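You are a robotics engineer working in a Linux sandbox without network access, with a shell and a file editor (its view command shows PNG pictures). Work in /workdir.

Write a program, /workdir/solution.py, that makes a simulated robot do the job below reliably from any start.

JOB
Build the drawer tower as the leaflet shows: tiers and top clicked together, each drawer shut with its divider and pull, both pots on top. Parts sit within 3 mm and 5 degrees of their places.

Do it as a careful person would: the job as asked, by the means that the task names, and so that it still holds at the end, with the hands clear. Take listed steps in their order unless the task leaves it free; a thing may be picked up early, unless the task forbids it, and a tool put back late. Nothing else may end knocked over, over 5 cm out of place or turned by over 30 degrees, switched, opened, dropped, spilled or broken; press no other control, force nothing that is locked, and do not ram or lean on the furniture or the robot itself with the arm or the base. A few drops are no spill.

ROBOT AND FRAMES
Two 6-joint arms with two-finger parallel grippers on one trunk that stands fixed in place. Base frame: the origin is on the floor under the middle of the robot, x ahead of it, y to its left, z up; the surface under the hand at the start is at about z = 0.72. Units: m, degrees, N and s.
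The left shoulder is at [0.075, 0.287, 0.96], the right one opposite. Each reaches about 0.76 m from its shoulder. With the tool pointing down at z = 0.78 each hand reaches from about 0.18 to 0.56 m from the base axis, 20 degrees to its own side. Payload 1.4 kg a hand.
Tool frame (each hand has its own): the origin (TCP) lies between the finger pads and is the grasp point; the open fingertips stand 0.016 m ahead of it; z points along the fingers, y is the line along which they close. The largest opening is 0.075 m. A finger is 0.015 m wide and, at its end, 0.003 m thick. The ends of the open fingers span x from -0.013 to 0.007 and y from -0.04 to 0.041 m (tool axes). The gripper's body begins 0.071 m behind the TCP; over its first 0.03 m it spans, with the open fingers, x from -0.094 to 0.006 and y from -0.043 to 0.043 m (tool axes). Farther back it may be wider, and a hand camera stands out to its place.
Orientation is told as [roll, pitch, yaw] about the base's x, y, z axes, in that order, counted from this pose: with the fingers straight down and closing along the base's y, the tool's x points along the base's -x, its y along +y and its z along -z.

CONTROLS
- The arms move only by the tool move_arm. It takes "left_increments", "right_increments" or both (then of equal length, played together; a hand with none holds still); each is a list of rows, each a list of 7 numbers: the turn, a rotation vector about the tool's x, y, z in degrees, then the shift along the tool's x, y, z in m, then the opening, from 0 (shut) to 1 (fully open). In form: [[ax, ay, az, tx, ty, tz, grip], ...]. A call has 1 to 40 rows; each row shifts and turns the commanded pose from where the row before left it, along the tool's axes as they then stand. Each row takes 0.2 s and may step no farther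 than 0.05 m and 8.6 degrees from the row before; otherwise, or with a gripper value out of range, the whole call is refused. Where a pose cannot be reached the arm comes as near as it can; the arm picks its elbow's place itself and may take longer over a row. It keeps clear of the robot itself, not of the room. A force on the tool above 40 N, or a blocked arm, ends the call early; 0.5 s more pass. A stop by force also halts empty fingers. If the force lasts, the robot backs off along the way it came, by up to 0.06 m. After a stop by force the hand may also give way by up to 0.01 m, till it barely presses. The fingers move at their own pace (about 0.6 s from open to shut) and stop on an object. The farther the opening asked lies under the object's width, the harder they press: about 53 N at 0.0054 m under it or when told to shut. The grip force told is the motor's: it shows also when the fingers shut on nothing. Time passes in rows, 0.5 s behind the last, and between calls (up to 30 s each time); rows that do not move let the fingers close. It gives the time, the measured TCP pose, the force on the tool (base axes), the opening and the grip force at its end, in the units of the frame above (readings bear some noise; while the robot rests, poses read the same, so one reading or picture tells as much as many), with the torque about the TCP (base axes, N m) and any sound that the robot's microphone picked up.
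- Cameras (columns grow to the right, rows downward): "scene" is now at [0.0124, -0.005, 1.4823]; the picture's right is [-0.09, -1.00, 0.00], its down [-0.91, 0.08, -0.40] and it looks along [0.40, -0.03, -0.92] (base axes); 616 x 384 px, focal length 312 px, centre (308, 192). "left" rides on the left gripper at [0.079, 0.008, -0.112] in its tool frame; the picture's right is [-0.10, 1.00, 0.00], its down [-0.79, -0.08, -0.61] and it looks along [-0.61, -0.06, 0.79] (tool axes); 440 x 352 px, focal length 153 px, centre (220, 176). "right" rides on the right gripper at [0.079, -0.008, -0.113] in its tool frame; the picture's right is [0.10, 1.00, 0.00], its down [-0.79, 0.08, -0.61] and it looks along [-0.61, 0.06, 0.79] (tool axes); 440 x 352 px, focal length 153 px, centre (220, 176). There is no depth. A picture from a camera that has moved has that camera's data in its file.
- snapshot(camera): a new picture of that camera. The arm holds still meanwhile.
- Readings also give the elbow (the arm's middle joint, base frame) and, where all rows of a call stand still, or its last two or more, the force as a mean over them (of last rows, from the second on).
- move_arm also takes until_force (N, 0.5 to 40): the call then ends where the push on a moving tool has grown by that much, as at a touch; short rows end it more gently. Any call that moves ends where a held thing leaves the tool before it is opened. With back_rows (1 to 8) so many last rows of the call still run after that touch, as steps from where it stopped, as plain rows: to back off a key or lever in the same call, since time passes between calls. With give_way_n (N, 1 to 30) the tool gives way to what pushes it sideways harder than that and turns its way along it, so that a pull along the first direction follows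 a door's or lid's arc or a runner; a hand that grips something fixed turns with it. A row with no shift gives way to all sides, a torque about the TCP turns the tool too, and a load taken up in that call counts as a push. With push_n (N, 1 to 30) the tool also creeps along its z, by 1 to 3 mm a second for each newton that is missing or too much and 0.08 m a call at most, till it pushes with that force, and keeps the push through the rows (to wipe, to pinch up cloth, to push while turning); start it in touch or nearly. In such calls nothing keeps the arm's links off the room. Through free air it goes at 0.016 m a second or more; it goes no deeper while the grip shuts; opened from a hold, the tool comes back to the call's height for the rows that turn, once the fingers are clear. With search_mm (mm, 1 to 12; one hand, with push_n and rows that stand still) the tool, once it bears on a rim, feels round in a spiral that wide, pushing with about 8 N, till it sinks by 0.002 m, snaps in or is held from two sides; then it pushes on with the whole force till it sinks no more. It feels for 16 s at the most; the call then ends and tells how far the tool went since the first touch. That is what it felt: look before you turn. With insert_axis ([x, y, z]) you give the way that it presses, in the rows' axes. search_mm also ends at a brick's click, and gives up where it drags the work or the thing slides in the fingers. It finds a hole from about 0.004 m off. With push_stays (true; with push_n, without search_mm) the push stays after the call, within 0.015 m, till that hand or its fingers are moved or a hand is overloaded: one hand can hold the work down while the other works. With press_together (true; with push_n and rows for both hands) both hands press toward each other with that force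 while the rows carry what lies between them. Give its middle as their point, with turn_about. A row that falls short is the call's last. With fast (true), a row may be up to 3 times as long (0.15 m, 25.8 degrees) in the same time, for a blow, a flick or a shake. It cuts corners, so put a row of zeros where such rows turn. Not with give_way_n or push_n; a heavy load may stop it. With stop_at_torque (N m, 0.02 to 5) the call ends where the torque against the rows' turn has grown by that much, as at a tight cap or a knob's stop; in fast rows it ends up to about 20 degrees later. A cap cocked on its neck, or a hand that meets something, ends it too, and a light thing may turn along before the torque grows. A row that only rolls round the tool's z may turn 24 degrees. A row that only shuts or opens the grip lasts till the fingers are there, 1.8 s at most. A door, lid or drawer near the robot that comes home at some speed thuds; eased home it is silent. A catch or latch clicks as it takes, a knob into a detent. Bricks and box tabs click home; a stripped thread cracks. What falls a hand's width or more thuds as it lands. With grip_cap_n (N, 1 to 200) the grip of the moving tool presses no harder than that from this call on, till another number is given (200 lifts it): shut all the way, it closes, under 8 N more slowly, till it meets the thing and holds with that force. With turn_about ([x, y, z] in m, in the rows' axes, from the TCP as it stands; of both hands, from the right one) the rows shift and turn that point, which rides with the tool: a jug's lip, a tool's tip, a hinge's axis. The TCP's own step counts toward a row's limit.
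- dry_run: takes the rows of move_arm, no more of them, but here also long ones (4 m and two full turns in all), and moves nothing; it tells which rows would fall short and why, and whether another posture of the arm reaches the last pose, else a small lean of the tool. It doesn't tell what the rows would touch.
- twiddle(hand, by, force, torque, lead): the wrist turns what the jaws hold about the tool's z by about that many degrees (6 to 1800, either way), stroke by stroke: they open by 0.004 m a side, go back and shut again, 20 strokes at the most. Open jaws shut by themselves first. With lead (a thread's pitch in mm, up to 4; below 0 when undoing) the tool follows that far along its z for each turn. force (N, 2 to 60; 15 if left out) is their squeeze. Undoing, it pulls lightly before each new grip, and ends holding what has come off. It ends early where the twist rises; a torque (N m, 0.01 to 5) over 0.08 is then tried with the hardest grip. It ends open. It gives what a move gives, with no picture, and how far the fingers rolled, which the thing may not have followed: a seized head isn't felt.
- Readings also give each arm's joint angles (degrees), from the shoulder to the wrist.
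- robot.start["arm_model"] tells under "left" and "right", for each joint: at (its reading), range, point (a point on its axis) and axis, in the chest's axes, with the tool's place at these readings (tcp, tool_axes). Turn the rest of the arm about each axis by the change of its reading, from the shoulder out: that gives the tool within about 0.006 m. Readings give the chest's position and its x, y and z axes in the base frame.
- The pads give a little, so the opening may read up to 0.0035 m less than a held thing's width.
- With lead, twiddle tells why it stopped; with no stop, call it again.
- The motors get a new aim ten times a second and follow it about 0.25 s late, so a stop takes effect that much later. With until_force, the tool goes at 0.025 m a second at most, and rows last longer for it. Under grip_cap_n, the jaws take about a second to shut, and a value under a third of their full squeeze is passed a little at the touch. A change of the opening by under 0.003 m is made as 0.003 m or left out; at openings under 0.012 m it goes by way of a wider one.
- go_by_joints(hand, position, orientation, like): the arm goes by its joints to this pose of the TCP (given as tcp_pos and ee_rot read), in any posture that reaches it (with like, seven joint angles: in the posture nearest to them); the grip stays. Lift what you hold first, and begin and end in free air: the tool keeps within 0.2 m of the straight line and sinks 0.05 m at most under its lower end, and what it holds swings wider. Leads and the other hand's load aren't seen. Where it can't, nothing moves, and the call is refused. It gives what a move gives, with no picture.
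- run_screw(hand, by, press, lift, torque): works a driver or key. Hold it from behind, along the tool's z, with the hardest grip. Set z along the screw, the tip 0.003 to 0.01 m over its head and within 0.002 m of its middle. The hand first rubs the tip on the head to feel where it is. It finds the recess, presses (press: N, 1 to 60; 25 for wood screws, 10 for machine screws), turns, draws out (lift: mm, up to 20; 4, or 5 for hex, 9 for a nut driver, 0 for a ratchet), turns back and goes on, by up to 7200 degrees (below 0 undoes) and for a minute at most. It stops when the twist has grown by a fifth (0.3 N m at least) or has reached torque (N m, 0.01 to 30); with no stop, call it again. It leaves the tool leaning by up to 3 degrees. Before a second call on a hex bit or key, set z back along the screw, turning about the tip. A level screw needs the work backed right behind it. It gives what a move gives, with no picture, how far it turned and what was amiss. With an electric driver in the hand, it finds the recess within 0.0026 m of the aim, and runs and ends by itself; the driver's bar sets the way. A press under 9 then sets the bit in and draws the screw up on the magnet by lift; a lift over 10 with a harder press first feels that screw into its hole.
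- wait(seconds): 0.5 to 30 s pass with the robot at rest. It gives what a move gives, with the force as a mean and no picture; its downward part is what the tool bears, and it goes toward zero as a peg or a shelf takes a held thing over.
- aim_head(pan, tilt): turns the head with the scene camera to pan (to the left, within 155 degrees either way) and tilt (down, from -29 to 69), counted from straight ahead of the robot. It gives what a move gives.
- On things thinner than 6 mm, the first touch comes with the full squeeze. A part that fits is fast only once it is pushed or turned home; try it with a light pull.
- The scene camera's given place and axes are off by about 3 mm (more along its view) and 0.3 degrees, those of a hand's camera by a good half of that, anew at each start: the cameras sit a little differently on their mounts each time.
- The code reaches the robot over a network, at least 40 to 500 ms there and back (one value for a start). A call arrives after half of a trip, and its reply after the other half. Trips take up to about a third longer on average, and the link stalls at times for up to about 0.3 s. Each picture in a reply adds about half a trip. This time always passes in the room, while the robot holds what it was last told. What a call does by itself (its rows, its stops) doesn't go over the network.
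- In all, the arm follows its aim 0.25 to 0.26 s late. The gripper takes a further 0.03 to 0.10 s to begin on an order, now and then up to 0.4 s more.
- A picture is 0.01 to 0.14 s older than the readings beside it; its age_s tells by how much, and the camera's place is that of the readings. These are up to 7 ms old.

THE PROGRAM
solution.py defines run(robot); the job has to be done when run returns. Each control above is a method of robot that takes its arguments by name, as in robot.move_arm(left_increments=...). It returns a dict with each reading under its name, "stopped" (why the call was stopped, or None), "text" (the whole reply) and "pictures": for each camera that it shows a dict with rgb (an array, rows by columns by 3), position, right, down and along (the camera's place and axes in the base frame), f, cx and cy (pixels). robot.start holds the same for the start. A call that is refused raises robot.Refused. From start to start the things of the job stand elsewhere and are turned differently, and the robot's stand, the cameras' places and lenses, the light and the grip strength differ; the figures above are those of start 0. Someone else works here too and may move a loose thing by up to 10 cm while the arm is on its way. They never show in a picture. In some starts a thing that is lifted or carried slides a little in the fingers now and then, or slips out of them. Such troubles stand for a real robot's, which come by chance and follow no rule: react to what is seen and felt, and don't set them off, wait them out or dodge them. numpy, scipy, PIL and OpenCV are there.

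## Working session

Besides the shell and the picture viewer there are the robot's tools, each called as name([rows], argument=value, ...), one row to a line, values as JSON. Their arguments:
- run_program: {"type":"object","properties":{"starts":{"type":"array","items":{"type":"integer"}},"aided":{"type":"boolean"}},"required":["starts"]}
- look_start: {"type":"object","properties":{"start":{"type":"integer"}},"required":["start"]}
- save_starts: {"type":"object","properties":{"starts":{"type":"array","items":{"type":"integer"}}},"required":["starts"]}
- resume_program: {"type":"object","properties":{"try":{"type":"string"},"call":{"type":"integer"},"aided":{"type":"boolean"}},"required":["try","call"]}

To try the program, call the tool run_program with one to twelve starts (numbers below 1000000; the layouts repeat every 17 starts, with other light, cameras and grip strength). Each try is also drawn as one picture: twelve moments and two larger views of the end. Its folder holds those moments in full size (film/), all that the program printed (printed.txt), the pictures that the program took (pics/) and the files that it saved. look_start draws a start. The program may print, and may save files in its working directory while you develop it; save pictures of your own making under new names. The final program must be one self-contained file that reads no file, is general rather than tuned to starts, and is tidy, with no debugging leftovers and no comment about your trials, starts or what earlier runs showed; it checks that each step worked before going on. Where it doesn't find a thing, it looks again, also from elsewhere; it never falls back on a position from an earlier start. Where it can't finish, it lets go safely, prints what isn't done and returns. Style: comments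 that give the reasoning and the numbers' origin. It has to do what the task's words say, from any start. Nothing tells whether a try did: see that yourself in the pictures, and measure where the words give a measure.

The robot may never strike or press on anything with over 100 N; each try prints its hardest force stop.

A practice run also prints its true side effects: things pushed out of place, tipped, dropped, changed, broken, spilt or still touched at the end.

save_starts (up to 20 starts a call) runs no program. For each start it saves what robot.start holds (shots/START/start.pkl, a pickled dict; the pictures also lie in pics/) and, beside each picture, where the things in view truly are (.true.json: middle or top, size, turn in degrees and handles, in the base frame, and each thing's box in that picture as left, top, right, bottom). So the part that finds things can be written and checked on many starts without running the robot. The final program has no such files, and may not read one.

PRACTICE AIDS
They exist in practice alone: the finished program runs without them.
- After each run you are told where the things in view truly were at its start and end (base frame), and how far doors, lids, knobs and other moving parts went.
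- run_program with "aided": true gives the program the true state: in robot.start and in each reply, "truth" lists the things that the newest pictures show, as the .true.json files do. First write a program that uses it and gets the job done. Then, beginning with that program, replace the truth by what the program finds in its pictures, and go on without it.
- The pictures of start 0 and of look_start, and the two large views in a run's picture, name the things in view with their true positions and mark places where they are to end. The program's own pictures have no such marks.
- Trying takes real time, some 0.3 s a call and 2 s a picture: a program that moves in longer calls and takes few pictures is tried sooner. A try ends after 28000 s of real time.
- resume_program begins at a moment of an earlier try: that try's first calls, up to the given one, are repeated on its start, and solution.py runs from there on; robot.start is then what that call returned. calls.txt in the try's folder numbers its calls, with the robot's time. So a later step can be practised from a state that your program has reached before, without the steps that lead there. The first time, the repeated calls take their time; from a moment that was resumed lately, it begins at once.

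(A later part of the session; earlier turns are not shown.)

```bash
cd /workdir; cat src/60_planner.py
```

```text
# ---------------------------------------------------------------------------------------------
# Planning: grasps, free places and routes.
# ---------------------------------------------------------------------------------------------

TIP = 0.016  # from the TCP to the fingertips
X, Y, Z = np.eye(3)
SIGHT = unit(np.array([-0.079, 0, 0.112]))  # from a hand's camera to its TCP
LEANS = np.radians([0, 15, -15, 30, -30, 42, -42])
SKEWS = np.radians([(0, 0), (0, 14), (0, -14), (14, 0), (-14, 0), (0, 26), (0, -26), (24, 0), (-24, 0), (33, 0), (-33, 0)])
FINGER_SKIN = {side: FINGERS[side].skin(5 * MM) for side in (-1, 1)}
BODY_SKIN = np.vstack([PALM.skin(20 * MM), STALK.skin(15 * MM)])
WAYS_UP = sorted(itertools.product([0 * Z, *circle(0.025, 0, 8), *circle(0.06, 0, 8), *circle(0.12, 0, 8)], np.radians([0, 12, 24, 36])),
                 key=lambda way: np.linalg.norm(way[0]) + 0.15 * way[1])

Grasp = namedtuple('Grasp', 'pose width opening cost')  # the tool's pose is told in the part's frame
Move = namedtuple('Move', 'arm grasp goal skew')


def gripper_skin(opening):
    return np.vstack([FINGER_SKIN[side] + Y * side * opening / 2 for side in (-1, 1)] + [BODY_SKIN])


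def pinches(shape, top, along, width, depth, spots=(0,), leans=LEANS, gaps=(8,), cost=0.0):
    """Grasps from above (sizes in mm) of a wall that runs through the point top. The tool may lean
    only within the wall's plane, or the pads would not lie flat."""
    grasps = []
    for spot, lean, gap, x in itertools.product(spots, leans, gaps, (along, -along)):
        R = turn(lean * np.cross(x, Z)) @ np.c_[x, np.cross(x, Z), -Z]
        tool = pose((top + spot * along - (depth - 6 * np.sin(abs(lean))) * Z) * MM - TIP * R[:, 2], R)
        opening = (width + 2 * gap) * MM
        nearly_shut = np.vstack([carry(tool, gripper_skin((width + 2) * MM)) + error * MM * along for error in (-2, 2)])
        if shape.distance(carry(tool, gripper_skin(opening))).min() > 1.9 * MM and shape.distance(nearly_shut).min() > 0.5 * MM:
            shallow = max(0, 0.57 + (R @ SIGHT)[2]) / 0.2  # a camera that hangs low sees a seat edge on
            penalty = cost + (lean / (35 * DEG)) ** 2 + shallow ** 2 + (max(gaps) - gap) / 4
            grasps.append(Grasp(tool, width * MM, opening, penalty))
    return grasps


def skewed(grasp, skew):
    """A grasp with the pads tipped or twisted against the part's faces; the squeeze takes the part along."""
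    (tip, twist), pad = skew, carry(grasp.pose, 0.6 * TIP * Z)
    return grasp._replace(pose=turned_about(pad, tip * grasp.pose[:3, 0] + twist * Z) @ grasp.pose,
                          opening=min(grasp.opening + 0.015 * abs(tip) + 0.02 * abs(twist), FULL_OPENING))


def all_grasps():
    sides = (-1, 1)
    grasps = {
        TIER: [g for s in sides for g in pinches(TIER, (s * 47.5, 0, 44), Y, 9, 25, (-12, 5, 22), gaps=(8, 5))]
        + pinches(TIER, (0, 59.75, 44), X, 4.5, 22, (-10, 10), gaps=(8, 5), cost=0.5),
        TRAY: [g for s in sides for g in pinches(TRAY, (s * 50.5, 0, 21), Y, 3, 10, (s * 8, s * 24), gaps=(7, 5))
               + pinches(TRAY, (0, s * 60.5, 21), X, 3, 10, (s * 16, s * 24), gaps=(7, 5), cost=0.3)],
        DRAWER: pinches(DRAWER, (0, -57.9, 35), X, 3, 11, (-19, 19), gaps=(7, 5))
        + pinches(DRAWER, (0, -57.9, 35), X, 3, 20, (-22, 22), gaps=(7, 5))
        + pinches(DRAWER, (0, 57.9, 35), X, 3, 20, (-8, 8), gaps=(7, 5))
        + [g for s in sides for g in pinches(DRAWER, (s * 40.9, 0, 35), Y, 3, 16, (-10, -24, 32), gaps=(7, 5))],
        PULL: pinches(PULL, (0, 0, 19), X, 24, 15, gaps=(7, 5)) + pinches(PULL, (0, -8.5, 19), Y, 16, 15, gaps=(7, 5))
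        + pinches(PULL, (0, 7, 19), Y, 30, 15, gaps=(7, 5)),
        DIVIDER: pinches(DIVIDER, (0, 0, 30), X, 3, 13, (-8, 0, 8), gaps=(7,)),
        POT: [g for along in (X, Y) for g in pinches(POT, (0, 0, 34), along, 40, 18, gaps=(8, 5))],
        CUP: [g for angle in np.arange(0, 180, 22.5) * DEG
              for g in pinches(CUP, (0, 0, 60), turn(angle * Z) @ X, 44, 24, gaps=(8, 5))],
    }
    return grasps


def clearance(points, obstacles, enough=0.03):
    """The least distance of some points from the obstacles and the board, if it is less than enough."""
    least = min(enough, points[:, 2].min() - BOARD_TOP)
    for solid, T, _ in obstacles:
        local = carry(inverse(T), points)
        local = local[((local > solid.low - enough) & (local < solid.high + enough)).all(1)]
        if len(local):
            least = min(least, solid.distance(local).min())
    return least


def crowding(T, grasp, stages, obstacles):
    """Inf if the gripper would touch something at any stage of holding a part at pose T; else a small
    cost. It may be open at all stages but those that tilt the part."""
    points = [carry(stage @ T @ grasp.pose, gripper_skin(opening)) for stage in stages
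              for opening in (grasp.width, grasp.opening) if opening == grasp.width or tilt_of(stage) < DEG]
    room = clearance(np.vstack(points), obstacles)
    return max(0.0, 1 - room / (6 * MM)) if room > 1.5 * MM else np.inf


def posture_cost(arm, tools):
    """Inf out of reach; grows near the joints' limits and the trunk, as the elbow straightens (at 14
    degrees), and near postures that have just led to a setback."""
    angles, margin = arm.hand.solve(tools)
    room, elbow = arm.hand.trunk_room(angles), angles[:, 2]
    cost = (np.maximum([1.8 - margin / (10 * DEG), 1.5 - room / 0.012, 2.75 - elbow / (20 * DEG)], 0) ** 2).sum(0)
    cost += sum(1.5 * np.exp(-((angles - other) ** 2).sum(1) / (30 * DEG) ** 2) for other in arm.shunned)
    return np.where((margin > 5 * DEG) & (room > 1 * MM) & (elbow > 27 * DEG), cost, np.inf)


def skid(arm, tool):
    """How far the soft arm lets the fingertips skid aside for each mm that it aims below what they touch."""
    angles = arm.hand.solve([tool])[0][0]
    motion = arm.chain.forward(angles)[1][:3] @ arm.give(angles, 1, carry(tool, TIP * Z))
    return motion / motion[2]


def rising(height):
    """The stages of a way straight up. A stage is a motion, in base axes, away from where a part stands."""
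    return [pose(Z * height * share) for share in (0, 1 / 3, 2 / 3, 1)]


def taking(thing):
    return rising(thing.shape.high[2] / 2 + 0.02)


PLAIN_LIFT = rising(0.04)


def grasp_costs(arm, poses, grasps, stages):
    """For each pose of a part and each grasp: the cost of the worst stage."""
    tools = (np.asarray(poses)[:, None] @ np.array([grasp.pose for grasp in grasps])).reshape(-1, 4, 4)
    costs = np.full(len(tools), np.inf)
    wrists = tools[:, :3, 3] - 0.2 * tools[:, :3, 2]
    near = np.flatnonzero(np.linalg.norm(wrists - arm.chain.points[0], axis=1) < 0.6)
    costs[near] = 0
    for stage in stages:
        if len(near):
            costs[near] = np.maximum(costs[near], posture_cost(arm, stage @ tools[near]))
            near = near[np.isfinite(costs[near])]
    return costs.reshape(len(poses), -1) + [grasp.cost / 2 for grasp in grasps]


class Planner:
    def __init__(self, bench):
        self.bench, self.grasps = bench, all_grasps()

    def holds(self, thing, T, grasps, stages, obstacles=None):
        """The costs of all the ways to hold a part at pose T, by (arm, index of the grasp)."""
        obstacles = obstacles or self.bench.obstacles([thing])
        crowded = functools.cache(lambda index: crowding(T, grasps[index], stages, obstacles))
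        costs = {(arm, index): cost + crowded(index) for arm in self.bench.arms
                 for index, cost in enumerate(grasp_costs(arm, [T], grasps, stages)[0]) if np.isfinite(cost)}
        return {way: cost for way, cost in costs.items() if np.isfinite(cost)}

    def room_map(self, besides, reserved=()):
        """Returns a function that tells how far points on the board are from all that stands there."""
        corner, cell = np.array([0.0, -0.8]), 4 * MM
        free = np.ones((200, 400), np.uint8)
        for solid, T, _ in [*self.bench.obstacles(besides), *reserved]:
            if solid is not PLATE:
                outline = (carry(T, np.vstack(solid.lumps))[:, :2] - corner) / cell
                cv2.fillConvexPoly(free, cv2.convexHull(outline[:, ::-1].round().astype(np.int32)), 0)
        room = cv2.distanceTransform(free, cv2.DIST_L2, 5) * cell
        return lambda points: lookup(room, (points[..., 1::-1] - corner[::-1]) / cell)

    def free_poses(self, thing, reserved=(), pitch=0.025):
        """Poses on the board where the part would stand clear of everything, with a cost for tight ones."""
        shape, board = thing.shape, self.bench.board
        half = (shape.high - shape.low)[:2] / 2
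        footprint = np.array([(x, y, 0) for x in np.linspace(-1, 1, 7) for y in np.linspace(-1, 1, 7)]) * np.r_[half, 0]
        spots = itertools.product(*(np.arange(-size, size, pitch) for size in BOARD_HALF))
        turns = np.arange(0, shape.period - 1e-6, 22.5 * DEG)
        poses = np.array([board @ upright(x, y, 0) for x, y in spots])[:, None] @ [upright(0, 0, 0, a) for a in turns]
        poses = poses.reshape(-1, 4, 4)
        points = footprint @ poses[:, :3, :3].swapaxes(1, 2) + poses[:, None, :3, 3]
        room = self.room_map([thing], reserved)(points).min(1)
        # It may overhang a little, but not stand where the plate hides it.
        good = (room > 0.012) & (self.bench.off_board(points).max(1) < 0.25 * half.min()) & (poses[:, 0, 3] > 0.235)
        return poses[good], np.maximum(1 - room[good] / 0.03, 0)

    def grasps_of(self, thing):
        """If the part is held, the grasp as it now is comes first."""
        held = [arm.grasp._replace(pose=inverse(thing.local)) for arm in self.bench.arms if arm.held is thing]
        return held + self.grasps[thing.shape]

    def approaches(self, thing):
        """The part's grasps at each skew. A big part that was twisted would sweep its neighbours aside."""
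        for skew in SKEWS:
            if thing.shape in (PULL, POT) or not skew[1]:
                yield skew, [skewed(grasp, skew) for grasp in self.grasps[thing.shape]]

    def ways_to_take(self, thing, obstacles=None):
        """The costs of the ways to get hold of a part, and the least skew that allows any."""
        for arm in self.bench.arms:
            if arm.held is thing:
                return {(arm, 0): 0.0}, SKEWS[0]
        for skew, grasps in self.approaches(thing):
            if ways := self.holds(thing, thing.pose, grasps, taking(thing), obstacles):
                return ways, skew
        return {}, SKEWS[0]

    def in_the_way(self, thing, staying):
        """One of the fewest loose neighbours without which the part could be taken, or None."""
        movable = [other for other in self.bench.loose() if other is not thing and other not in staying
                   and other.shape is not DIVIDER and distances(other.pose, thing.pose) < 0.35]
        options, obstacles = [], self.bench.obstacles([thing, *movable])
        for skew, grasps in self.approaches(thing):
            for (_, index), cost in self.holds(thing, thing.pose, grasps, taking(thing), obstacles).items():
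                met = [other for other in movable if np.isinf(crowding(thing.pose, grasps[index], taking(thing), [other.solid]))]
                options.append((cost + 4 * len(met) + 6 * np.linalg.norm(skew), met))
        met = min(options, key=lambda option: option[0], default=(0, []))[1]
        return max(met, key=lambda other: len(self.ways_to_take(other)[0]), default=None)

    def plan(self, thing, goals, tower, reserved=()):
        """The next move toward one of the goals, each a pose with its stages: straight there, or else to
        a free place where a better grasp can be had. Without goals, just to a free place, from which
        it can be taken again once the tower stands."""
        grasps = self.grasps_of(thing)
        starts, skew = self.ways_to_take(thing)
        ends = {}
        for goal, stages in goals:
            for (arm, index), cost in self.holds(thing, goal, grasps, stages).items():
                if thing.shape is PULL:  # it rides 2.5 mm on the wall before it drops, with 2 mm to spare along it
                    cost += min((skid(arm, goal @ grasps[index].pose) @ goal[:3, 0] / 0.4) ** 2, 4)
                if cost < ends.get((arm, index), (np.inf,))[0]:
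                    ends[arm, index] = cost, goal
        best = min(((starts[way] + 2 * cost, Move(way[0], grasps[way[1]], goal, skew))
                    for way, (cost, goal) in ends.items() if way in starts), key=lambda o: o[0], default=(np.inf, None))
        detour = 20 if thing.shape is DIVIDER else 3  # out of its holder, a divider only just stands
        least = detour + 2 * min((cost for cost, _ in ends.values()), default=0)
        if not starts or (goals and not ends) or best[0] < least + min(starts.values()):
            return best[1]

        poses, costs = self.free_poses(thing, [tower, *reserved])
        if not len(poses):
            return best[1]
        costs = costs + 2 * np.linalg.norm(poses[:, :3, 3] - thing.pose[:3, 3], axis=1)
        nearest = np.min([np.linalg.norm(poses[:, :2, 3] - arm.chain.points[0, :2], axis=1) for arm in self.bench.arms], 0)
        costs += 10 * np.maximum(nearest - 0.38, 0)
        chosen = np.random.default_rng(0).permutation(len(poses))[:500]
        poses, costs = poses[chosen], costs[chosen]

        def leg(ways):
            ways = sorted(ways, key=ways.get)[:14]
            return ways, np.hstack([grasp_costs(arm, poses, [grasps[index]], PLAIN_LIFT[::3]) for arm, index in ways])

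        first, down = leg(starts)
        down += [starts[way] for way in first]
        second, up = leg({way: cost for way, (cost, _) in ends.items()}) if goals else ([], np.zeros((len(poses), 1)))
        up += [2 * ends[way][0] for way in second] or 0
        totals = detour + costs + down.min(1) + up.min(1)
        obstacles = self.bench.obstacles([thing]) + [tower] * (not goals)
        for i in np.argsort(totals)[:60]:
            if totals[i] >= best[0]:
                break
            arm, index = first[down[i].argmin()]
            total = totals[i] + crowding(poses[i], grasps[index], PLAIN_LIFT, obstacles)
            if goals:
                total += crowding(poses[i], grasps[second[up[i].argmin()][1]], PLAIN_LIFT, obstacles)
            if total < best[0]:
                best = total, Move(arm, grasps[index], poses[i], skew)
        return best[1]

    def route(self, arm, goal):
        """Angles from where the arm is to the goal's angles, rising no higher than it must; or None."""
        points = gripper_skin(arm.reading('gripper_width'))
        if arm.held:
            points = np.vstack([points, carry(arm.held.local, arm.held.shape.outline)])
        riders = [thing for thing in self.bench.things if thing.rides_on(arm.hand)]
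        obstacles = self.bench.obstacles(riders)
        for other in self.bench.arms:
            obstacles = obstacles + (other.solids() if other is not arm else [])
        ends = np.array([arm.hand.angles, goal])
        tools = arm.hand.poses(ends)
        room = np.array([clearance(carry(T, points), obstacles) for T in tools])
        trunk_room = arm.hand.trunk_room(ends)

        def clear(a, b, widening):
            """Next to its ends a route can't have more room than they have; from there it widens to 2 cm."""
            steps = np.linspace(a, b, int(np.abs(b - a).max() / (2 * DEG)) + 2)
            for T, gap in zip(arm.hand.poses(steps), arm.hand.trunk_room(steps)):
                gained = widening * distances(tools, T) - 2 * MM
                if gap < min(0.012, *(trunk_room + gained)) or clearance(carry(T, points), obstacles) < min(0.02, *(room + gained)):
                    return False
            return True

        @functools.cache
        def way_up(k, height, widening):
            """Straight up from an end if that can be; else aslant, or leaning to reach farther."""
            T = lifted(tools[k], max(0, height - tools[k][2, 3]))
            across = np.cross(unit(np.r_[T[:2, 3] - arm.chain.points[0, :2], 0]), Z)
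            angles, margin = arm.hand.solve([moved(T, np.r_[shift, lean * across]) for shift, lean in WAYS_UP], ends[k])
            return next((up for up in angles[(margin > 2 * DEG) & (angles[:, 2] > 24 * DEG)][:20]
                         if clear(ends[k], up, widening)), None)

        # Loose parts may have been moved, so all but short ways lead over the tallest of them.
        low = min(T[2, 3] for T in tools)
        if np.linalg.norm((tools[0] - tools[1])[:2, 3]) > 0.04:
            low = max(low, *(T[2, 3] - carry(T, points)[:, 2].min() + BOARD_TOP + CUP.high[2] + 0.02 for T in tools))
        middle = arm.hand.solve([pose((0.32, arm.chain.points[0, 1] * 0.7, 0.99), FINGERS_DOWN)])[0][0]
        for widening, via, height in itertools.product((0.1, 0), ([], [middle]), np.arange(low, max(1.03, low + 0.01), 0.03)):
            path = [way_up(0, height, widening), *via, way_up(1, height, widening)]
            if all(angles is not None for angles in path) and all(clear(a, b, widening) for a, b in zip(path, path[1:])):
                path = [ends[0], *path, goal]
                return [b for a, b in zip(path, path[1:]) if np.abs(b - a).max() > 1e-3] or [goal]
        return None

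    def viewpoints(self, arm, target, distance, face=None):
        """Angles, with their costs, from which the hand's camera sees a point well from above, and
        a face with this normal not edge on."""
        sight = unit(turn(14 * DEG * Y) @ arm.mount[:3, 2])  # a little beyond the fingertips
        tools = []
        for yaw, lean, pitch in itertools.product(np.arange(0, 360, 30) * DEG, (0, 20 * DEG), (0, 20 * DEG, 35 * DEG)):
            outward = unit(np.r_[target[:2] - arm.chain.points[0, :2], 0])
            R = turn(pitch * np.cross(outward, Z)) @ turn(yaw * Z) @ FINGERS_DOWN @ turn(lean * Y)
            tools.append(pose(target - R @ (sight * distance + arm.mount[:3, 3]), R))
        tools = np.array(tools)
        sights = tools[:, :3, :3] @ sight
        costs = posture_cost(arm, tools) + 3 * (1 + sights[:, 2])
        if face is not None:
            costs += 10 * np.maximum(0.45 - np.abs(sights @ face), 0)
        points, obstacles = gripper_skin(arm.opening), self.bench.obstacles()
        order = [i for i in np.argsort(costs) if np.isfinite(costs[i]) and clearance(carry(tools[i], points), obstacles) > 0.02]
        return [(costs[i], angles) for i, angles in zip(order, arm.hand.solve(tools[order])[0])] if order else []
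```

```bash
cd /workdir; cat src/70_handling.py; cat t25.py
```

```text
# ---------------------------------------------------------------------------------------------
# Handling: looking, taking and putting down.
# ---------------------------------------------------------------------------------------------

class Setback(Exception):
    """A step did not go as planned; it is taken up again from what is then seen."""


def above(thing, tool, gap):
    """The tool's pose, lifted until the fingertips are that far above the part."""
    top = carry(thing.pose, thing.shape.outline)[:, 2].max()
    return lifted(tool, top + gap - carry(tool, TIP * Z)[2])


class Handling:
    def __init__(self, robot):
        self.bench = Bench(robot)
        self.planner = Planner(self.bench)
        self.parked = set()

    def travel(self, arm, angles, opening=None):
        """Only one arm is over the board at a time."""
        for other in self.bench.arms:
            if other is not arm:
                self.park(other)
        self.parked.discard(arm)
        arm.bound_for = angles
        self.go(arm, angles, opening)

    def go(self, arm, angles, opening=None):
        """Where the robot stops short of its own trunk, nothing has been touched, and another way is tried."""
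        for _ in range(3):
            arm.regain_step()
            path, barred = self.planner.route(arm, angles), len(arm.hand.barred)
            if path is None:
                raise Setback('there is no free way')
            arm.opening = arm.opening if opening is None else opening
            arrived = arm.follow(path)
            self.check_grip(arm)
            if arrived:
                return
            if len(arm.hand.barred) == barred:
                break
        raise Setback('the arm was stopped on its way')

    def travel_to(self, arm, tool, opening=None):
        angles, margin = arm.hand.solve([tool])
        if margin[0] < 0:
            raise Setback('out of reach')
        self.travel(arm, angles[0], opening)

    def park(self, arm):
        """Beside the board and high up, where the arm hides nothing from the head's camera."""
        if arm not in self.parked:
            place = pose((0.25, np.copysign(0.42, arm.chain.points[0, 1]), 1.0), FINGERS_DOWN)
            self.go(arm, arm.hand.solve([place])[0][0])
            self.parked.add(arm)

    def park_both(self):
        for arm in sorted(self.bench.arms, key=lambda arm: -arm.hand.pose[2, 3]):
            self.park(arm)

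    def slide(self, arm, *tools, **options):
        path = arm.line(*tools)
        arrived = path is not None and arm.follow(path, **options)
        self.check_grip(arm)
        if not arrived:
            raise Setback('a straight move fell short')

    def settle(self, arm, tool, within, tries=3):
        """Each move ends about 0.6 mm off by chance, and more after a long one, so correct and read again."""
        for _ in range(tries):
            miss = motion_to(tool, arm.hand.pose)
            if np.linalg.norm(miss[:3]) + 0.03 * np.linalg.norm(miss[3:]) < within:
                break
            self.slide(arm, tool)

    def press(self, arm, angles, force):
        """Presses straight down at the fingertips, which touch at these angles."""
        tip = carry(arm.hand.poses(angles), TIP * Z)
        if not arm.follow([angles], pace=0.008, free=False, extra=[arm.give(angles, force, tip)]):
            raise Setback('the press was stopped')
        arm.in_step &= force < 24  # from about 28 N on, the robot shifts its commanded pose without a word

    def look(self, arm, wanted=()):
        return self.bench.observe(self.bench.close_view(arm), wanted)

    def views_of(self, target, count, distance=0.2, face=None):
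        """Takes a hand's camera to unlike places from which it sees a point; yields the arm each time."""
        options = [(cost, arm, angles) for arm in self.bench.arms if not arm.held
                   for cost, angles in self.planner.viewpoints(arm, target, distance, face)]
        return self.visit(options, count)

    def visit(self, options, count):
        visited = []
        while options and len(visited) < count:
            costs = [cost + 0.5 * (arm in self.parked) - 1.5 * min((np.linalg.norm(angles - other) for other in visited), default=0)
                     for cost, arm, angles in options]
            _, arm, angles = options.pop(int(np.argmin(costs)))
            visited.append(angles)
            self.travel(arm, angles)
            yield arm

    def take_stock(self):
        bench = self.bench
        self.park_both()
        if bench.board is None:
            view = bench.overview()
            bench.find_board(view)
            bench.survey(view, bench.things)
        for arm in bench.arms:
            self.calibrate(arm)
        self.find_missing()
        bench.fixed += [(HOLDER, divider.pose, 'wood') for divider in bench.dividers if divider.found]

    def calibrate(self, arm):
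        """Pictures of the big parts from unlike postures tell how the arm's readings are off."""
        marks = self.bench.marks()
        marks.sort(key=lambda thing: np.linalg.norm(thing.pose[:2, 3] - (0.4, arm.chain.points[0, 1] / 2)))
        options = [(cost, arm, angles) for mark in marks[:4]
                   for cost, angles in self.planner.viewpoints(arm, mark.pose[:3, 3], 0.26)]
        good = 0
        for _ in self.visit(options, 6):
            good += bool(self.look(arm))
            if good == 3:
                break

    def find_missing(self):
        """Looks for the parts whose place is not known: with the head's camera, then with the hands'."""
        bench = self.bench

        def missing():
            return [thing for thing in bench.things if not thing.found]

        if missing():
            self.park_both()
            bench.survey(bench.overview(), missing(), 0.12)
        for x, y in itertools.product((-0.11, 0.09), (-0.3, -0.1, 0.1, 0.3)):
            for arm in self.views_of(carry(bench.board, np.array([x, y, 0])), 1, 0.28) if missing() else ():
                view = bench.close_view(arm)
                bench.observe(view)
                bench.survey(view, missing(), 0.12)

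    def check_stock(self):
        for thing in self.bench.moved_things(self.bench.overview()):
            thing.forget()
        self.find_missing()

    def examine(self, arm, thing):
        """Finds a standing part anew in a picture from close by."""
        bench = self.bench
        view = bench.close_view(arm)
        if thing.examined and thing in bench.observe(view, [thing]):
            return True
        if not thing.examined:
            bench.observe(view, besides=[thing])
        score, T = bench.match(view, thing, thing.pose[:3, 3], 0.012)
        thing.examined = (score > 0.7 * FAIR_SCORE and bench.adopt(view, thing, T, 0.3)) or bool(bench.survey(view, [thing], 0.12))
        return thing.examined

    def inspect(self, thing):
        face = thing.pose[:3, 1] if thing.shape is DIVIDER else None
        if not any(self.examine(arm, thing) for arm in self.views_of(carry(thing.pose, thing.shape.middle), 2, face=face)):
            thing.forget()
            raise Setback(f'the {thing.name} is not in its place')

    def take(self, thing, choose):
        """Picks a standing part up, by the move that choose() gives (if any) once the part has been seen closely."""
        if isinstance(thing.carrier, Hand):
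            return choose()
        # A pull is too small for the head's camera to tell its turn; the hand that takes a divider sees it edge on.
        if thing.shape in (PULL, DIVIDER) and not thing.examined:
            self.inspect(thing)
        for _ in range(4):
            move = choose()
            if move is None:
                return None
            arm, approach, believed = move.arm, skewed(move.grasp, move.skew), thing.pose
            self.travel_to(arm, above(thing, thing.pose @ approach.pose, 0.02), approach.opening)
            if not self.examine(arm, thing):
                self.inspect(thing)
                continue
            thing.turn_nearest_to(believed)
            if alongside(thing.pose, believed, 8, 8):
                self.grasp(arm, thing, move.grasp, move.skew)
                return move
        raise Setback(f'the {thing.name} was elsewhere each time')

    def grasp(self, arm, thing, grasp, skew):
        """Takes the part and lifts it a little."""
        approach = skewed(grasp, skew)
        tool = thing.pose @ approach.pose
        self.slide(arm, above(thing, tool, 0.005), tool)
        self.settle(arm, tool, 1.5 * MM)
        error = motion_to(inverse(arm.hand.pose) @ thing.pose @ approach.pose, np.eye(4))
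        if skew.any():  # a hard grip would jam the part against the board or in its holder
            arm.grip(0.0, grip_cap_n=6)
            arm.follow(arm.line(lifted(tool, 0.015)) or [], pace=0.005, free=False)
        if not -4.5 * MM < arm.grip(0.0, grip_cap_n=200) - grasp.width < 2 * MM or arm.reading('gripper_width') < 1 * MM:
            arm.grip(approach.opening)
            thing.loosen(standing(4, 4))
            raise Setback(f'the fingers missed the {thing.name}')
        # The pads square the part up and centre it; within their plane it stays as it stood.
        across = np.abs(grasp.pose[:3, 1])
        thing.put(arm.hand.pose @ moved(np.eye(4), error * (1, 0, 1, 0, 1, 0)) @ inverse(grasp.pose),
                  spread(0.6, 0.6) + spread(4, 4) * np.r_[1 - across, across] * np.linalg.norm(skew), arm.hand,
                  remembered=np.r_[1 - across, across])
        arm.held, arm.grasp = thing, grasp
        self.slide(arm, lifted(tool, 0.03))

    def release(self, arm):
        arm.grip(arm.grasp.opening)
        arm.held = None

    def watch(self, arm, others=()):
        """Looks at the held part, and at other things. Returns those that the picture bears out."""
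        seen = self.look(arm, [arm.held, *others])
        self.check_grip(arm)
        return seen

    def check_grip(self, arm):
        thing = arm.held
        if thing and arm.reading('gripper_width') < arm.grasp.width / 3:
            arm.held = None
            thing.forget()
            raise Setback(f'the {thing.name} has slipped out')

    def back_off(self, arm):
        """Straight up out of whatever the hand has got into, as far as the arm reaches."""
        if arm.hand.pose[2, 3] < 0.96:
            lines = (arm.line(lifted(arm.hand.pose, height)) for height in (0.06, 0.04, 0.025, 0.012))
            arm.follow(next((line for line in lines if line), []), pace=0.015)
        arm.regain_step()

    def put_down(self, arm, goal):
        thing = arm.held
        self.travel_to(arm, lifted(goal, 0.025) @ inverse(thing.local))
        self.watch(arm)
        tool = goal @ inverse(thing.local)
        self.slide(arm, lifted(tool, 0.006))
        self.slide(arm, lifted(tool, -0.002), free=False)
        T = thing.pose
        self.release(arm)
        thing.put(upright(*T[:2, 3], BOARD_TOP, yaw_of(T)), standing(1.5, 1.5), remembered=(1, 1, 0, 0, 0, 1))
        self.slide(arm, above(thing, arm.hand.pose, 0.02))
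        if not self.examine(arm, thing):
            self.inspect(thing)

from t24 import *
import t24
J=[]
_c=Paper.choose_site
def c(s): J.append(s); _c(s)
Paper.choose_site=c
print(one((int(sys.argv[1]),int(sys.argv[2])))); j=J[0]; b=j.bench; t=j.nearest(j.next_step()[0]) if b.tiers[0].built else None
print(j.site[:2,3],[(x.name,x.pose[:2,3],round(yaw_of(x.pose)/DEG)) for x in b.loose()])
for ob in ([*b.fixed],[*b.fixed,(SITE,j.site,None)],None):
    w,k=j.planner.ways_to_take(t,ob); print(t.pose[:2,3],k/DEG,[(a.side,j.planner.grasps[t.shape][i].pose[:3,0].round(1),round(c,1)) for (a,i),c in w.items()][:4])
things,c,joint=j.next_step(); seat=c.pose@joint.seat
print(j.planner.in_the_way(t,[]),j.planner.plan(t,[],(SITE,j.site,None)),[len(j.planner.holds(t,T,j.planner.grasps[t.shape],joint.stages(c,side))) for T in alike(t,seat) for side in (1,-1)])
```

```bash
cd /workdir; cat src/50_bench.py src/25_belief.py
```

```text
# ---------------------------------------------------------------------------------------------
# The bench: what stands where.
# ---------------------------------------------------------------------------------------------

BOARD_TOP = 0.726  # the table's 0.72 and the board's 6 mm
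BOARD_HALF = np.array([0.175, 0.45])
FAIR_SCORE, FAIR_SUPPORT = 0.42, 0.62  # below these, a search or a fit has not met the thing itself
GOOD_SUPPORT = 0.7
PAD_PLANE = pose(axes=turn((np.pi / 2, 0, 0)))


def standing(mm, degrees):
    """The deviations of something that stands flat."""
    return spread((mm, mm, 0.1), (0.05, 0.05, degrees))


def evidence_of(sets):
    return sum(edges.evidence() for edges in sets.values())


class Bench:
    def __init__(self, robot):
        self.robot, self.belief = robot, Belief()
        self.arms = [Arm(robot, self.belief, side) for side in ('left', 'right')]
        self.head = Frame(self.belief, camera_pose(robot.start['pictures']['scene']), spread((3, 3, 4), 0.3))
        self.tiers = [Thing(self.belief, colour + ' tier', TIER, colour) for colour in ('purple', 'pink', 'teal')]
        self.drawers = [Thing(self.belief, 'drawer', DRAWER, 'grey') for _ in self.tiers]
        self.pulls = [Thing(self.belief, 'pull', PULL, 'yellow') for _ in self.tiers]
        self.dividers = [Thing(self.belief, 'divider', DIVIDER, 'blue') for _ in self.tiers]
        self.tray = Thing(self.belief, 'top tray', TRAY, 'purple')
        self.pot = Thing(self.belief, 'clip pot', POT, 'green')
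        self.cup = Thing(self.belief, 'pen cup', CUP, 'orange')
        self.things = [*self.tiers, self.tray, *self.drawers, self.pot, self.cup, *self.dividers, *self.pulls]
        self.belief.set(self.belief.values)
        self.board, self.fixed, self.light = None, [(PLATE, np.eye(4), None)], {}

    def loose(self):
        return [thing for thing in self.things if thing.found and not thing.carrier and not thing.built]

    def obstacles(self, besides=()):
        return [thing.solid for thing in self.things if thing.found and thing not in besides] + self.fixed

    def solids_besides(self, things):
        return self.obstacles(things) + [solid for arm in self.arms for solid in arm.solids()]

    def view(self, picture, frame):
        """Until the board is found, the middle of the arms' reach is taken to be mostly board."""
        view = View(picture, frame)
        pixels = np.mgrid[4:view.rgb.shape[1]:8, 4:view.rgb.shape[0]:8].reshape(2, -1).T
        points = view.on_level(pixels, BOARD_TOP)
        if self.board is None:
            pixels = pixels[(np.abs(points[:, :2] - (0.42, 0)) < (0.11, 0.35)).all(1)]
        else:
            pixels = pixels[self.off_board(points) < -0.01]
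        free = view.first_hits(pixels, self.solids_besides(()))[1] < 0
        self.light[frame] = view.light_on(pixels[free]) or self.light.get(frame, (np.float32(0), 50))
        view.sort_colours(*self.light[frame])
        return view

    def overview(self):
        return self.view(self.robot.snapshot(camera='scene')['pictures']['scene'], self.head)

    def close_view(self, arm):
        return self.view(arm.picture(), arm.camera)

    @staticmethod
    def plan_view(view, colour, z):
        """A grid of 4 mm cells over the table at height z, and the share of a colour in each."""
        x, y = np.meshgrid(np.arange(0.08, 0.80, 4 * MM), np.arange(-0.72, 0.72, 4 * MM), indexing='ij')
        points = np.dstack([x, y, np.full_like(x, z)])
        pixels = view.project(points)
        return points, lookup(view.share[colour], pixels) * view.inside(pixels, 0)

    def find_board(self, view):
        """Its far edge and its ends are always in sight; the near edge may lie under the plate."""
        points, share = self.plan_view(view, 'board', BOARD_TOP)
        mask = cv2.morphologyEx((share > 0.5).astype(np.uint8), cv2.MORPH_OPEN, np.ones((3, 3)))
        _, labels, stats, _ = cv2.connectedComponentsWithStats(cv2.morphologyEx(mask, cv2.MORPH_CLOSE, np.ones((5, 5))))
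        ahead = np.bincount(labels[np.abs(points[..., 1]) < 0.3], minlength=len(stats))
        cells = points[labels == 1 + ahead[1:].argmax()][:, :2]
        angle = np.radians((cv2.minAreaRect(cells.astype(np.float32))[2] + 45) % 90 - 45)
        R = turn((0, 0, angle))[:2, :2]
        low, high = np.percentile(cells @ R, (0.3, 99.7), axis=0)
        self.board = upright(*(R @ (high[0] - BOARD_HALF[0], (low[1] + high[1]) / 2)), BOARD_TOP, angle)
        self.fixed.append((LEAFLET, self.board, None))

    def off_board(self, points):
        return (np.abs(carry(inverse(self.board), points)[..., :2]) - BOARD_HALF).max(-1)

    def seeds(self, view, thing, beyond):
        """Spots, up to so far beyond the board, under blobs of the thing's colour that nothing else explains."""
        shape = thing.shape
        points, share = self.plan_view(view, thing.colour, BOARD_TOP + shape.middle[2])
        outside = self.off_board(points)
        share[outside > -0.005] *= 1 - share[(outside > 0.01) & (outside < 0.08)].mean() ** 0.5  # the table may have that colour
        size = max(3, int(0.7 * (shape.high - shape.low)[:2].min() / (4 * MM)) | 1)
        level = cv2.blur(share.astype(np.float32), (size, size))
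        chosen = (level > 0.3) & (outside < beyond)
        points, level = points[chosen], level[chosen]
        if len(points):
            solids = self.obstacles([thing])
            depth, owner, _ = view.first_hits(view.project(points), solids)
            explained = np.array([solid is LEAFLET or colour == thing.colour for solid, _, colour in solids] + [False])
            level[explained[owner] & (depth < np.linalg.norm(points - view.eye, axis=1) + 0.03)] = 0
        spots = []
        while len(points) and level.max() > 0 and len(spots) < 8:
            spots.append(points[level.argmax()])
            level[np.linalg.norm(points - spots[-1], axis=1) < 0.6 * shape.radius + 0.012] = 0
        return spots

    def match(self, view, thing, spot, radius):
        """The best score and pose of the thing standing near a spot, turned any way."""
        T = upright(*spot[:2], BOARD_TOP)
        stand_in = SimpleNamespace(shape=thing.shape, colour=thing.colour, pose=T)
        step = np.clip(3 * view.pixel_size(T[:3, 3]) / thing.shape.radius, 3 * DEG, 12 * DEG)
        turns = np.linspace(0, thing.shape.period, int(thing.shape.period / step) + 1, endpoint=False)
        score, guess = search(view, [stand_in], self.solids_besides([thing]), T, radius, turns)
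        return score, guess @ T

    def adopt(self, view, thing, T, whole):
        """Fits the thing from pose T, and from the same turned half round, since most parts look much
        alike that way. Keeps the best fit if the picture bears out that share of the whole thing."""
        before, believed, results = self.belief.snapshot(), thing.pose, []
        for half_turns, reach in itertools.product(range(2 if thing.shape.period > np.pi else 1), (3, 6)):
            thing.put(T @ upright(0, 0, 0, half_turns * np.pi), standing(5, 6 if thing.shape.period > DEG else 0.1))
            if edges := fit(view, [thing], self.solids_besides, reach).get(thing):
                fair = min(edges.support(), edges.inner_support()) > FAIR_SUPPORT and edges.border.sum() > 8 \
                    and edges.hits().sum() > whole * len(Edges(view, thing, thing.pose, []))
                as_before = thing.found and alongside(thing.pose, believed, 15, 15)
                results.append((edges.evidence() + as_before * thing.lead, half_turns, fair, self.belief.snapshot()))
            self.belief.restore(before)
        evidence, half_turns, fair, snapshot = max(results, key=lambda result: result[0], default=(0, 0, False, None))
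        if fair:
            self.belief.restore(snapshot)
            thing.found = True
            thing.lead = evidence - max((result[0] for result in results if result[1] != half_turns), default=evidence)
        return fair

    def survey(self, view, things, beyond=0.02):
        """Looks for these things anywhere in a picture. Returns those that it met."""
        met = []
        for colour in dict.fromkeys(thing.colour for thing in things):
            wanted = [thing for thing in things if thing.colour == colour]
            kinds = {thing.shape: thing for thing in wanted}.values()
            matches = [(*self.match(view, kind, spot, 0.4 * kind.shape.radius + 0.008), kind.shape)
                       for kind in kinds for spot in self.seeds(view, kind, beyond)]
            for score, T, shape in sorted(matches, key=lambda match: -match[0]):
                thing = next((thing for thing in wanted if thing.shape is shape and thing not in met), None)
                if thing and score > FAIR_SCORE and view.inside(view.project(T[:3, 3]), 25) and not self.taken(thing, T) \
                        and self.adopt(view, thing, T, 0.65):
                    met.append(thing)
        return met

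    def taken(self, thing, T):
        """Whether a part of the same colour is known to stand in that very place."""
        return any(np.linalg.norm((other.pose - T)[:3, 3]) < 0.45 * (thing.shape.radius + other.shape.radius)
                   for other in self.things if other.found and other is not thing and other.colour == thing.colour)

    def align(self, view, things):
        """Fits things that are uncertain as one body. Returns the Edges of those that the picture bears out."""
        lead, guesses, sets = things[0], {}, {}
        # A held part can only slide between the pads, a standing one only on the board.
        pivot = lead.carrier.pose @ PAD_PLANE if isinstance(lead.carrier, Hand) else lead.pose
        doubt = lead.doubt(view.frame)
        shift, twist, pixel = doubt[:3].max(), np.linalg.norm(doubt[3:] * pivot[:3, 2]), view.pixel_size(pivot[:3, 3])
        if shift + twist * lead.shape.radius > 1.5 * pixel:
            steps = min(int(3 * twist * lead.shape.radius / (2 * pixel)), 10)
            turns = np.linspace(-3, 3, 2 * steps + 1) * twist * (steps > 0)
            others = self.solids_besides(things[:3])
            guesses = {lead: search(view, things[:3], others, pivot, 3.5 * shift + pixel, turns, 0.06)[1]}
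        before = self.belief.snapshot()
        while things:
            sets = fit(view, things, self.solids_besides, 4 if guesses else 3, guesses)
            weak = sorted((edges.support(), i) for i, edges in enumerate(map(sets.get, things)) if edges)
            if not weak or weak[0][0] > GOOD_SUPPORT:
                return sets
            self.belief.restore(before)
            things = things[:weak[0][1]] + things[weak[0][1] + 1:]
        return {}

    def track(self, view, things):
        """Like align; but unless they fit very well, also tries whether they have slipped or been pushed,
        or whether the arm stands farther from its model than it mostly does."""
        before, body = self.belief.snapshot(), things[0].body()
        sets = self.align(view, things)
        if sets and all(edges.hits().mean() > 0.8 for edges in sets.values()):
            return sets
        unmoved = self.belief.snapshot()
        self.belief.restore(before)
        if body.carrier:
            across = np.abs(body.local[1, :3])
            body.loosen(spread((3, 3, 5), 5) * np.r_[1 - across, across])
        else:
            body.loosen(standing(5, 3))
            if view.frame.carrier:
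                view.frame.carrier.unsettle()
        shifted = self.align(view, things)
        if evidence_of(shifted) > 1.15 * evidence_of(sets) + 5:
            return shifted
        self.belief.restore(unmoved)
        return sets

    def observe(self, view, wanted=(), besides=()):
        """Fits the big parts near by, which tell where the camera is, and then the wanted things.
        Returns the Edges of those that the picture bears out."""
        def in_sight(thing):
            middle = carry(thing.pose, thing.shape.middle)
            return view.inside(view.project(middle), 0) and 0 < view.local(middle)[2] and view.pixel_size(middle) < 3.5 * MM

        bodies = {}
        for thing in wanted:
            bodies.setdefault(thing.body(), []).append(thing)
        marks = [thing for thing in self.marks() if in_sight(thing) and thing.body() not in [*bodies, *besides]]
        marks.sort(key=lambda thing: np.linalg.norm(thing.pose[:3, 3] - view.eye))
        sets = self.align(view, marks[:4]) if marks else {}
        for things in bodies.values():
            sets.update(self.track(view, things))
        return sets

    def marks(self):
        """The big parts that stand still and are not covered up, the highest first."""
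        covered = [thing.carrier for thing in (*self.tiers, self.tray) if thing.carrier]
        marks = [thing for thing in (*self.tiers, self.tray) if thing.found and (thing.built or not thing.carrier)]
        marks += [thing for thing in self.drawers if thing.found and (thing.built or not thing.carrier) and thing.carrier not in covered]
        return sorted(marks, key=lambda thing: -thing.pose[2, 3] - 0.02 * (thing.shape is not DRAWER))

    def tower(self):
        return [thing for thing in self.marks() if thing.built]

    def moved_things(self, view):
        """The loose parts in whose place the picture shows bare board."""
        moved_away = []
        for thing in self.loose():
            pixels = view.project(carry(thing.pose, (thing.shape.outline + thing.shape.middle / 5) / 1.2))
            owner = view.first_hits(pixels, [thing.solid] + self.solids_besides([thing]))[1]
            shown = pixels[(owner == 0) & view.inside(pixels)]
            if len(shown) > 0.5 * len(pixels) and lookup(view.share['board'], shown).mean() > 0.55:
                moved_away.append(thing)
        return moved_away
# ---------------------------------------------------------------------------------------------
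# The belief: a Kalman filter over the poses of all parts and the errors of arms and cameras.
# ---------------------------------------------------------------------------------------------

class Belief:
    """One vector with one covariance, so that a picture of one thing corrects all that is tied to it."""

    def __init__(self):
        self.values, self.covariance, self.frames = np.zeros(0), np.zeros((0, 0)), []

    def enrol(self, frame, deviations):
        slot = len(self.values) + np.arange(len(deviations))
        self.values = np.r_[self.values, np.zeros(len(slot))]
        self.covariance = block_diag(self.covariance, np.diag(deviations ** 2))
        self.frames.append(frame)
        return slot

    def set(self, values):
        self.values = values
        for frame in sorted(self.frames, key=Frame.depth):
            frame.refresh()

    def snapshot(self):
        return self.values, self.covariance.copy(), [(frame.anchor, frame.carrier) for frame in self.frames]

    def restore(self, snapshot):
        values, covariance, anchors = snapshot
        self.covariance = covariance.copy()
        for frame, (anchor, carrier) in zip(self.frames, anchors):
            frame.anchor, frame.carrier = anchor, carrier
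        self.set(values)

    def mix(self, slot, rows, noise):
        """The errors in a slot become these combinations of all errors, plus fresh noise."""
        self.covariance[slot] = rows @ self.covariance
        self.covariance[:, slot] = self.covariance @ rows.T
        self.covariance[slot, slot] += noise ** 2


class Frame:
    """An estimated pose that rides on a carrier (None for the base). Its errors are counted along
    and about its own axes; its jacobian tells how it moves with each value of the belief."""

    def __init__(self, belief, anchor, deviations, carrier=None):
        self.belief, self.anchor, self.carrier = belief, anchor, carrier
        self.slot = belief.enrol(self, deviations)

    def depth(self):
        return self.carrier.depth() + 1 if self.carrier else 0

    def rides_on(self, other):
        return self.carrier is other or (self.carrier is not None and self.carrier.rides_on(other))

    def refresh(self):
        error = self.belief.values[self.slot]
        self.local = self.anchor @ pose(error[:3], turn(error[3:]))
        self.pose = self.carrier.pose @ self.local if self.carrier else self.local
        self.jacobian = self.share_of(self.carrier)
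        self.jacobian[:3, self.slot[:3]] = self.jacobian[3:, self.slot[3:]] = self.pose[:3, :3]

    def share_of(self, other):
        if other is None:
            return np.zeros((6, len(self.belief.values)))
        return lever(self.pose[:3, 3] - other.pose[:3, 3]) @ other.jacobian

    def against(self, other):
        """The jacobian of this frame's motion as seen from the other."""
        return self.jacobian - self.share_of(other)

    def put(self, T, deviations, carrier=None, remembered=0.0):
        """Sets the frame at pose T on a carrier. Along the axes marked in remembered, T derives from
        the estimate so far and inherits its errors."""
        rows = np.kron(np.eye(2), T[:3, :3].T) @ self.against(carrier)
        self.belief.mix(self.slot, rows * (np.ones(6) * remembered)[:, None], deviations)
        self.anchor, self.carrier = inverse(carrier.pose) @ T if carrier else T, carrier
        values = self.belief.values.copy()
        values[self.slot] = 0
        self.belief.set(values)

    def loosen(self, deviations):
        self.belief.covariance[self.slot, self.slot] += deviations ** 2

    def doubt(self, other):
        """The standard deviations of its motion as seen from the other frame, in base axes."""
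        rows = self.against(other)
        return np.sqrt(np.einsum('ij,ij->i', rows @ self.belief.covariance, rows))


class Thing(Frame):
    """A part of the kit, or a fixed thing that is only in the way."""

    def __init__(self, belief, name, shape, colour):
        super().__init__(belief, np.eye(4), np.zeros(6))
        self.name, self.shape, self.colour = name, shape, colour
        self.found = self.examined = self.built = self.home = False
        self.lead = 0.0  # the evidence so far that it does not stand turned half round
        self.tries = 0  # at pushing it home

    @property
    def solid(self):
        return self.shape, self.pose, self.colour

    def body(self):
        """The part on which it rests in the end, if it has been built in; else itself."""
        return self.carrier.body() if isinstance(self.carrier, Thing) else self

    def forget(self):
        self.found = self.examined = False
        self.put(self.pose, np.zeros(6))

    def turn_nearest_to(self, T):
        """Of the poses that look the same, takes the one nearest to T."""
        angle = self.shape.period * np.round(yaw_of(inverse(self.pose) @ T) / self.shape.period)
        self.put(self.pose @ upright(0, 0, 0, angle), np.zeros(6), self.carrier, remembered=1)
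```

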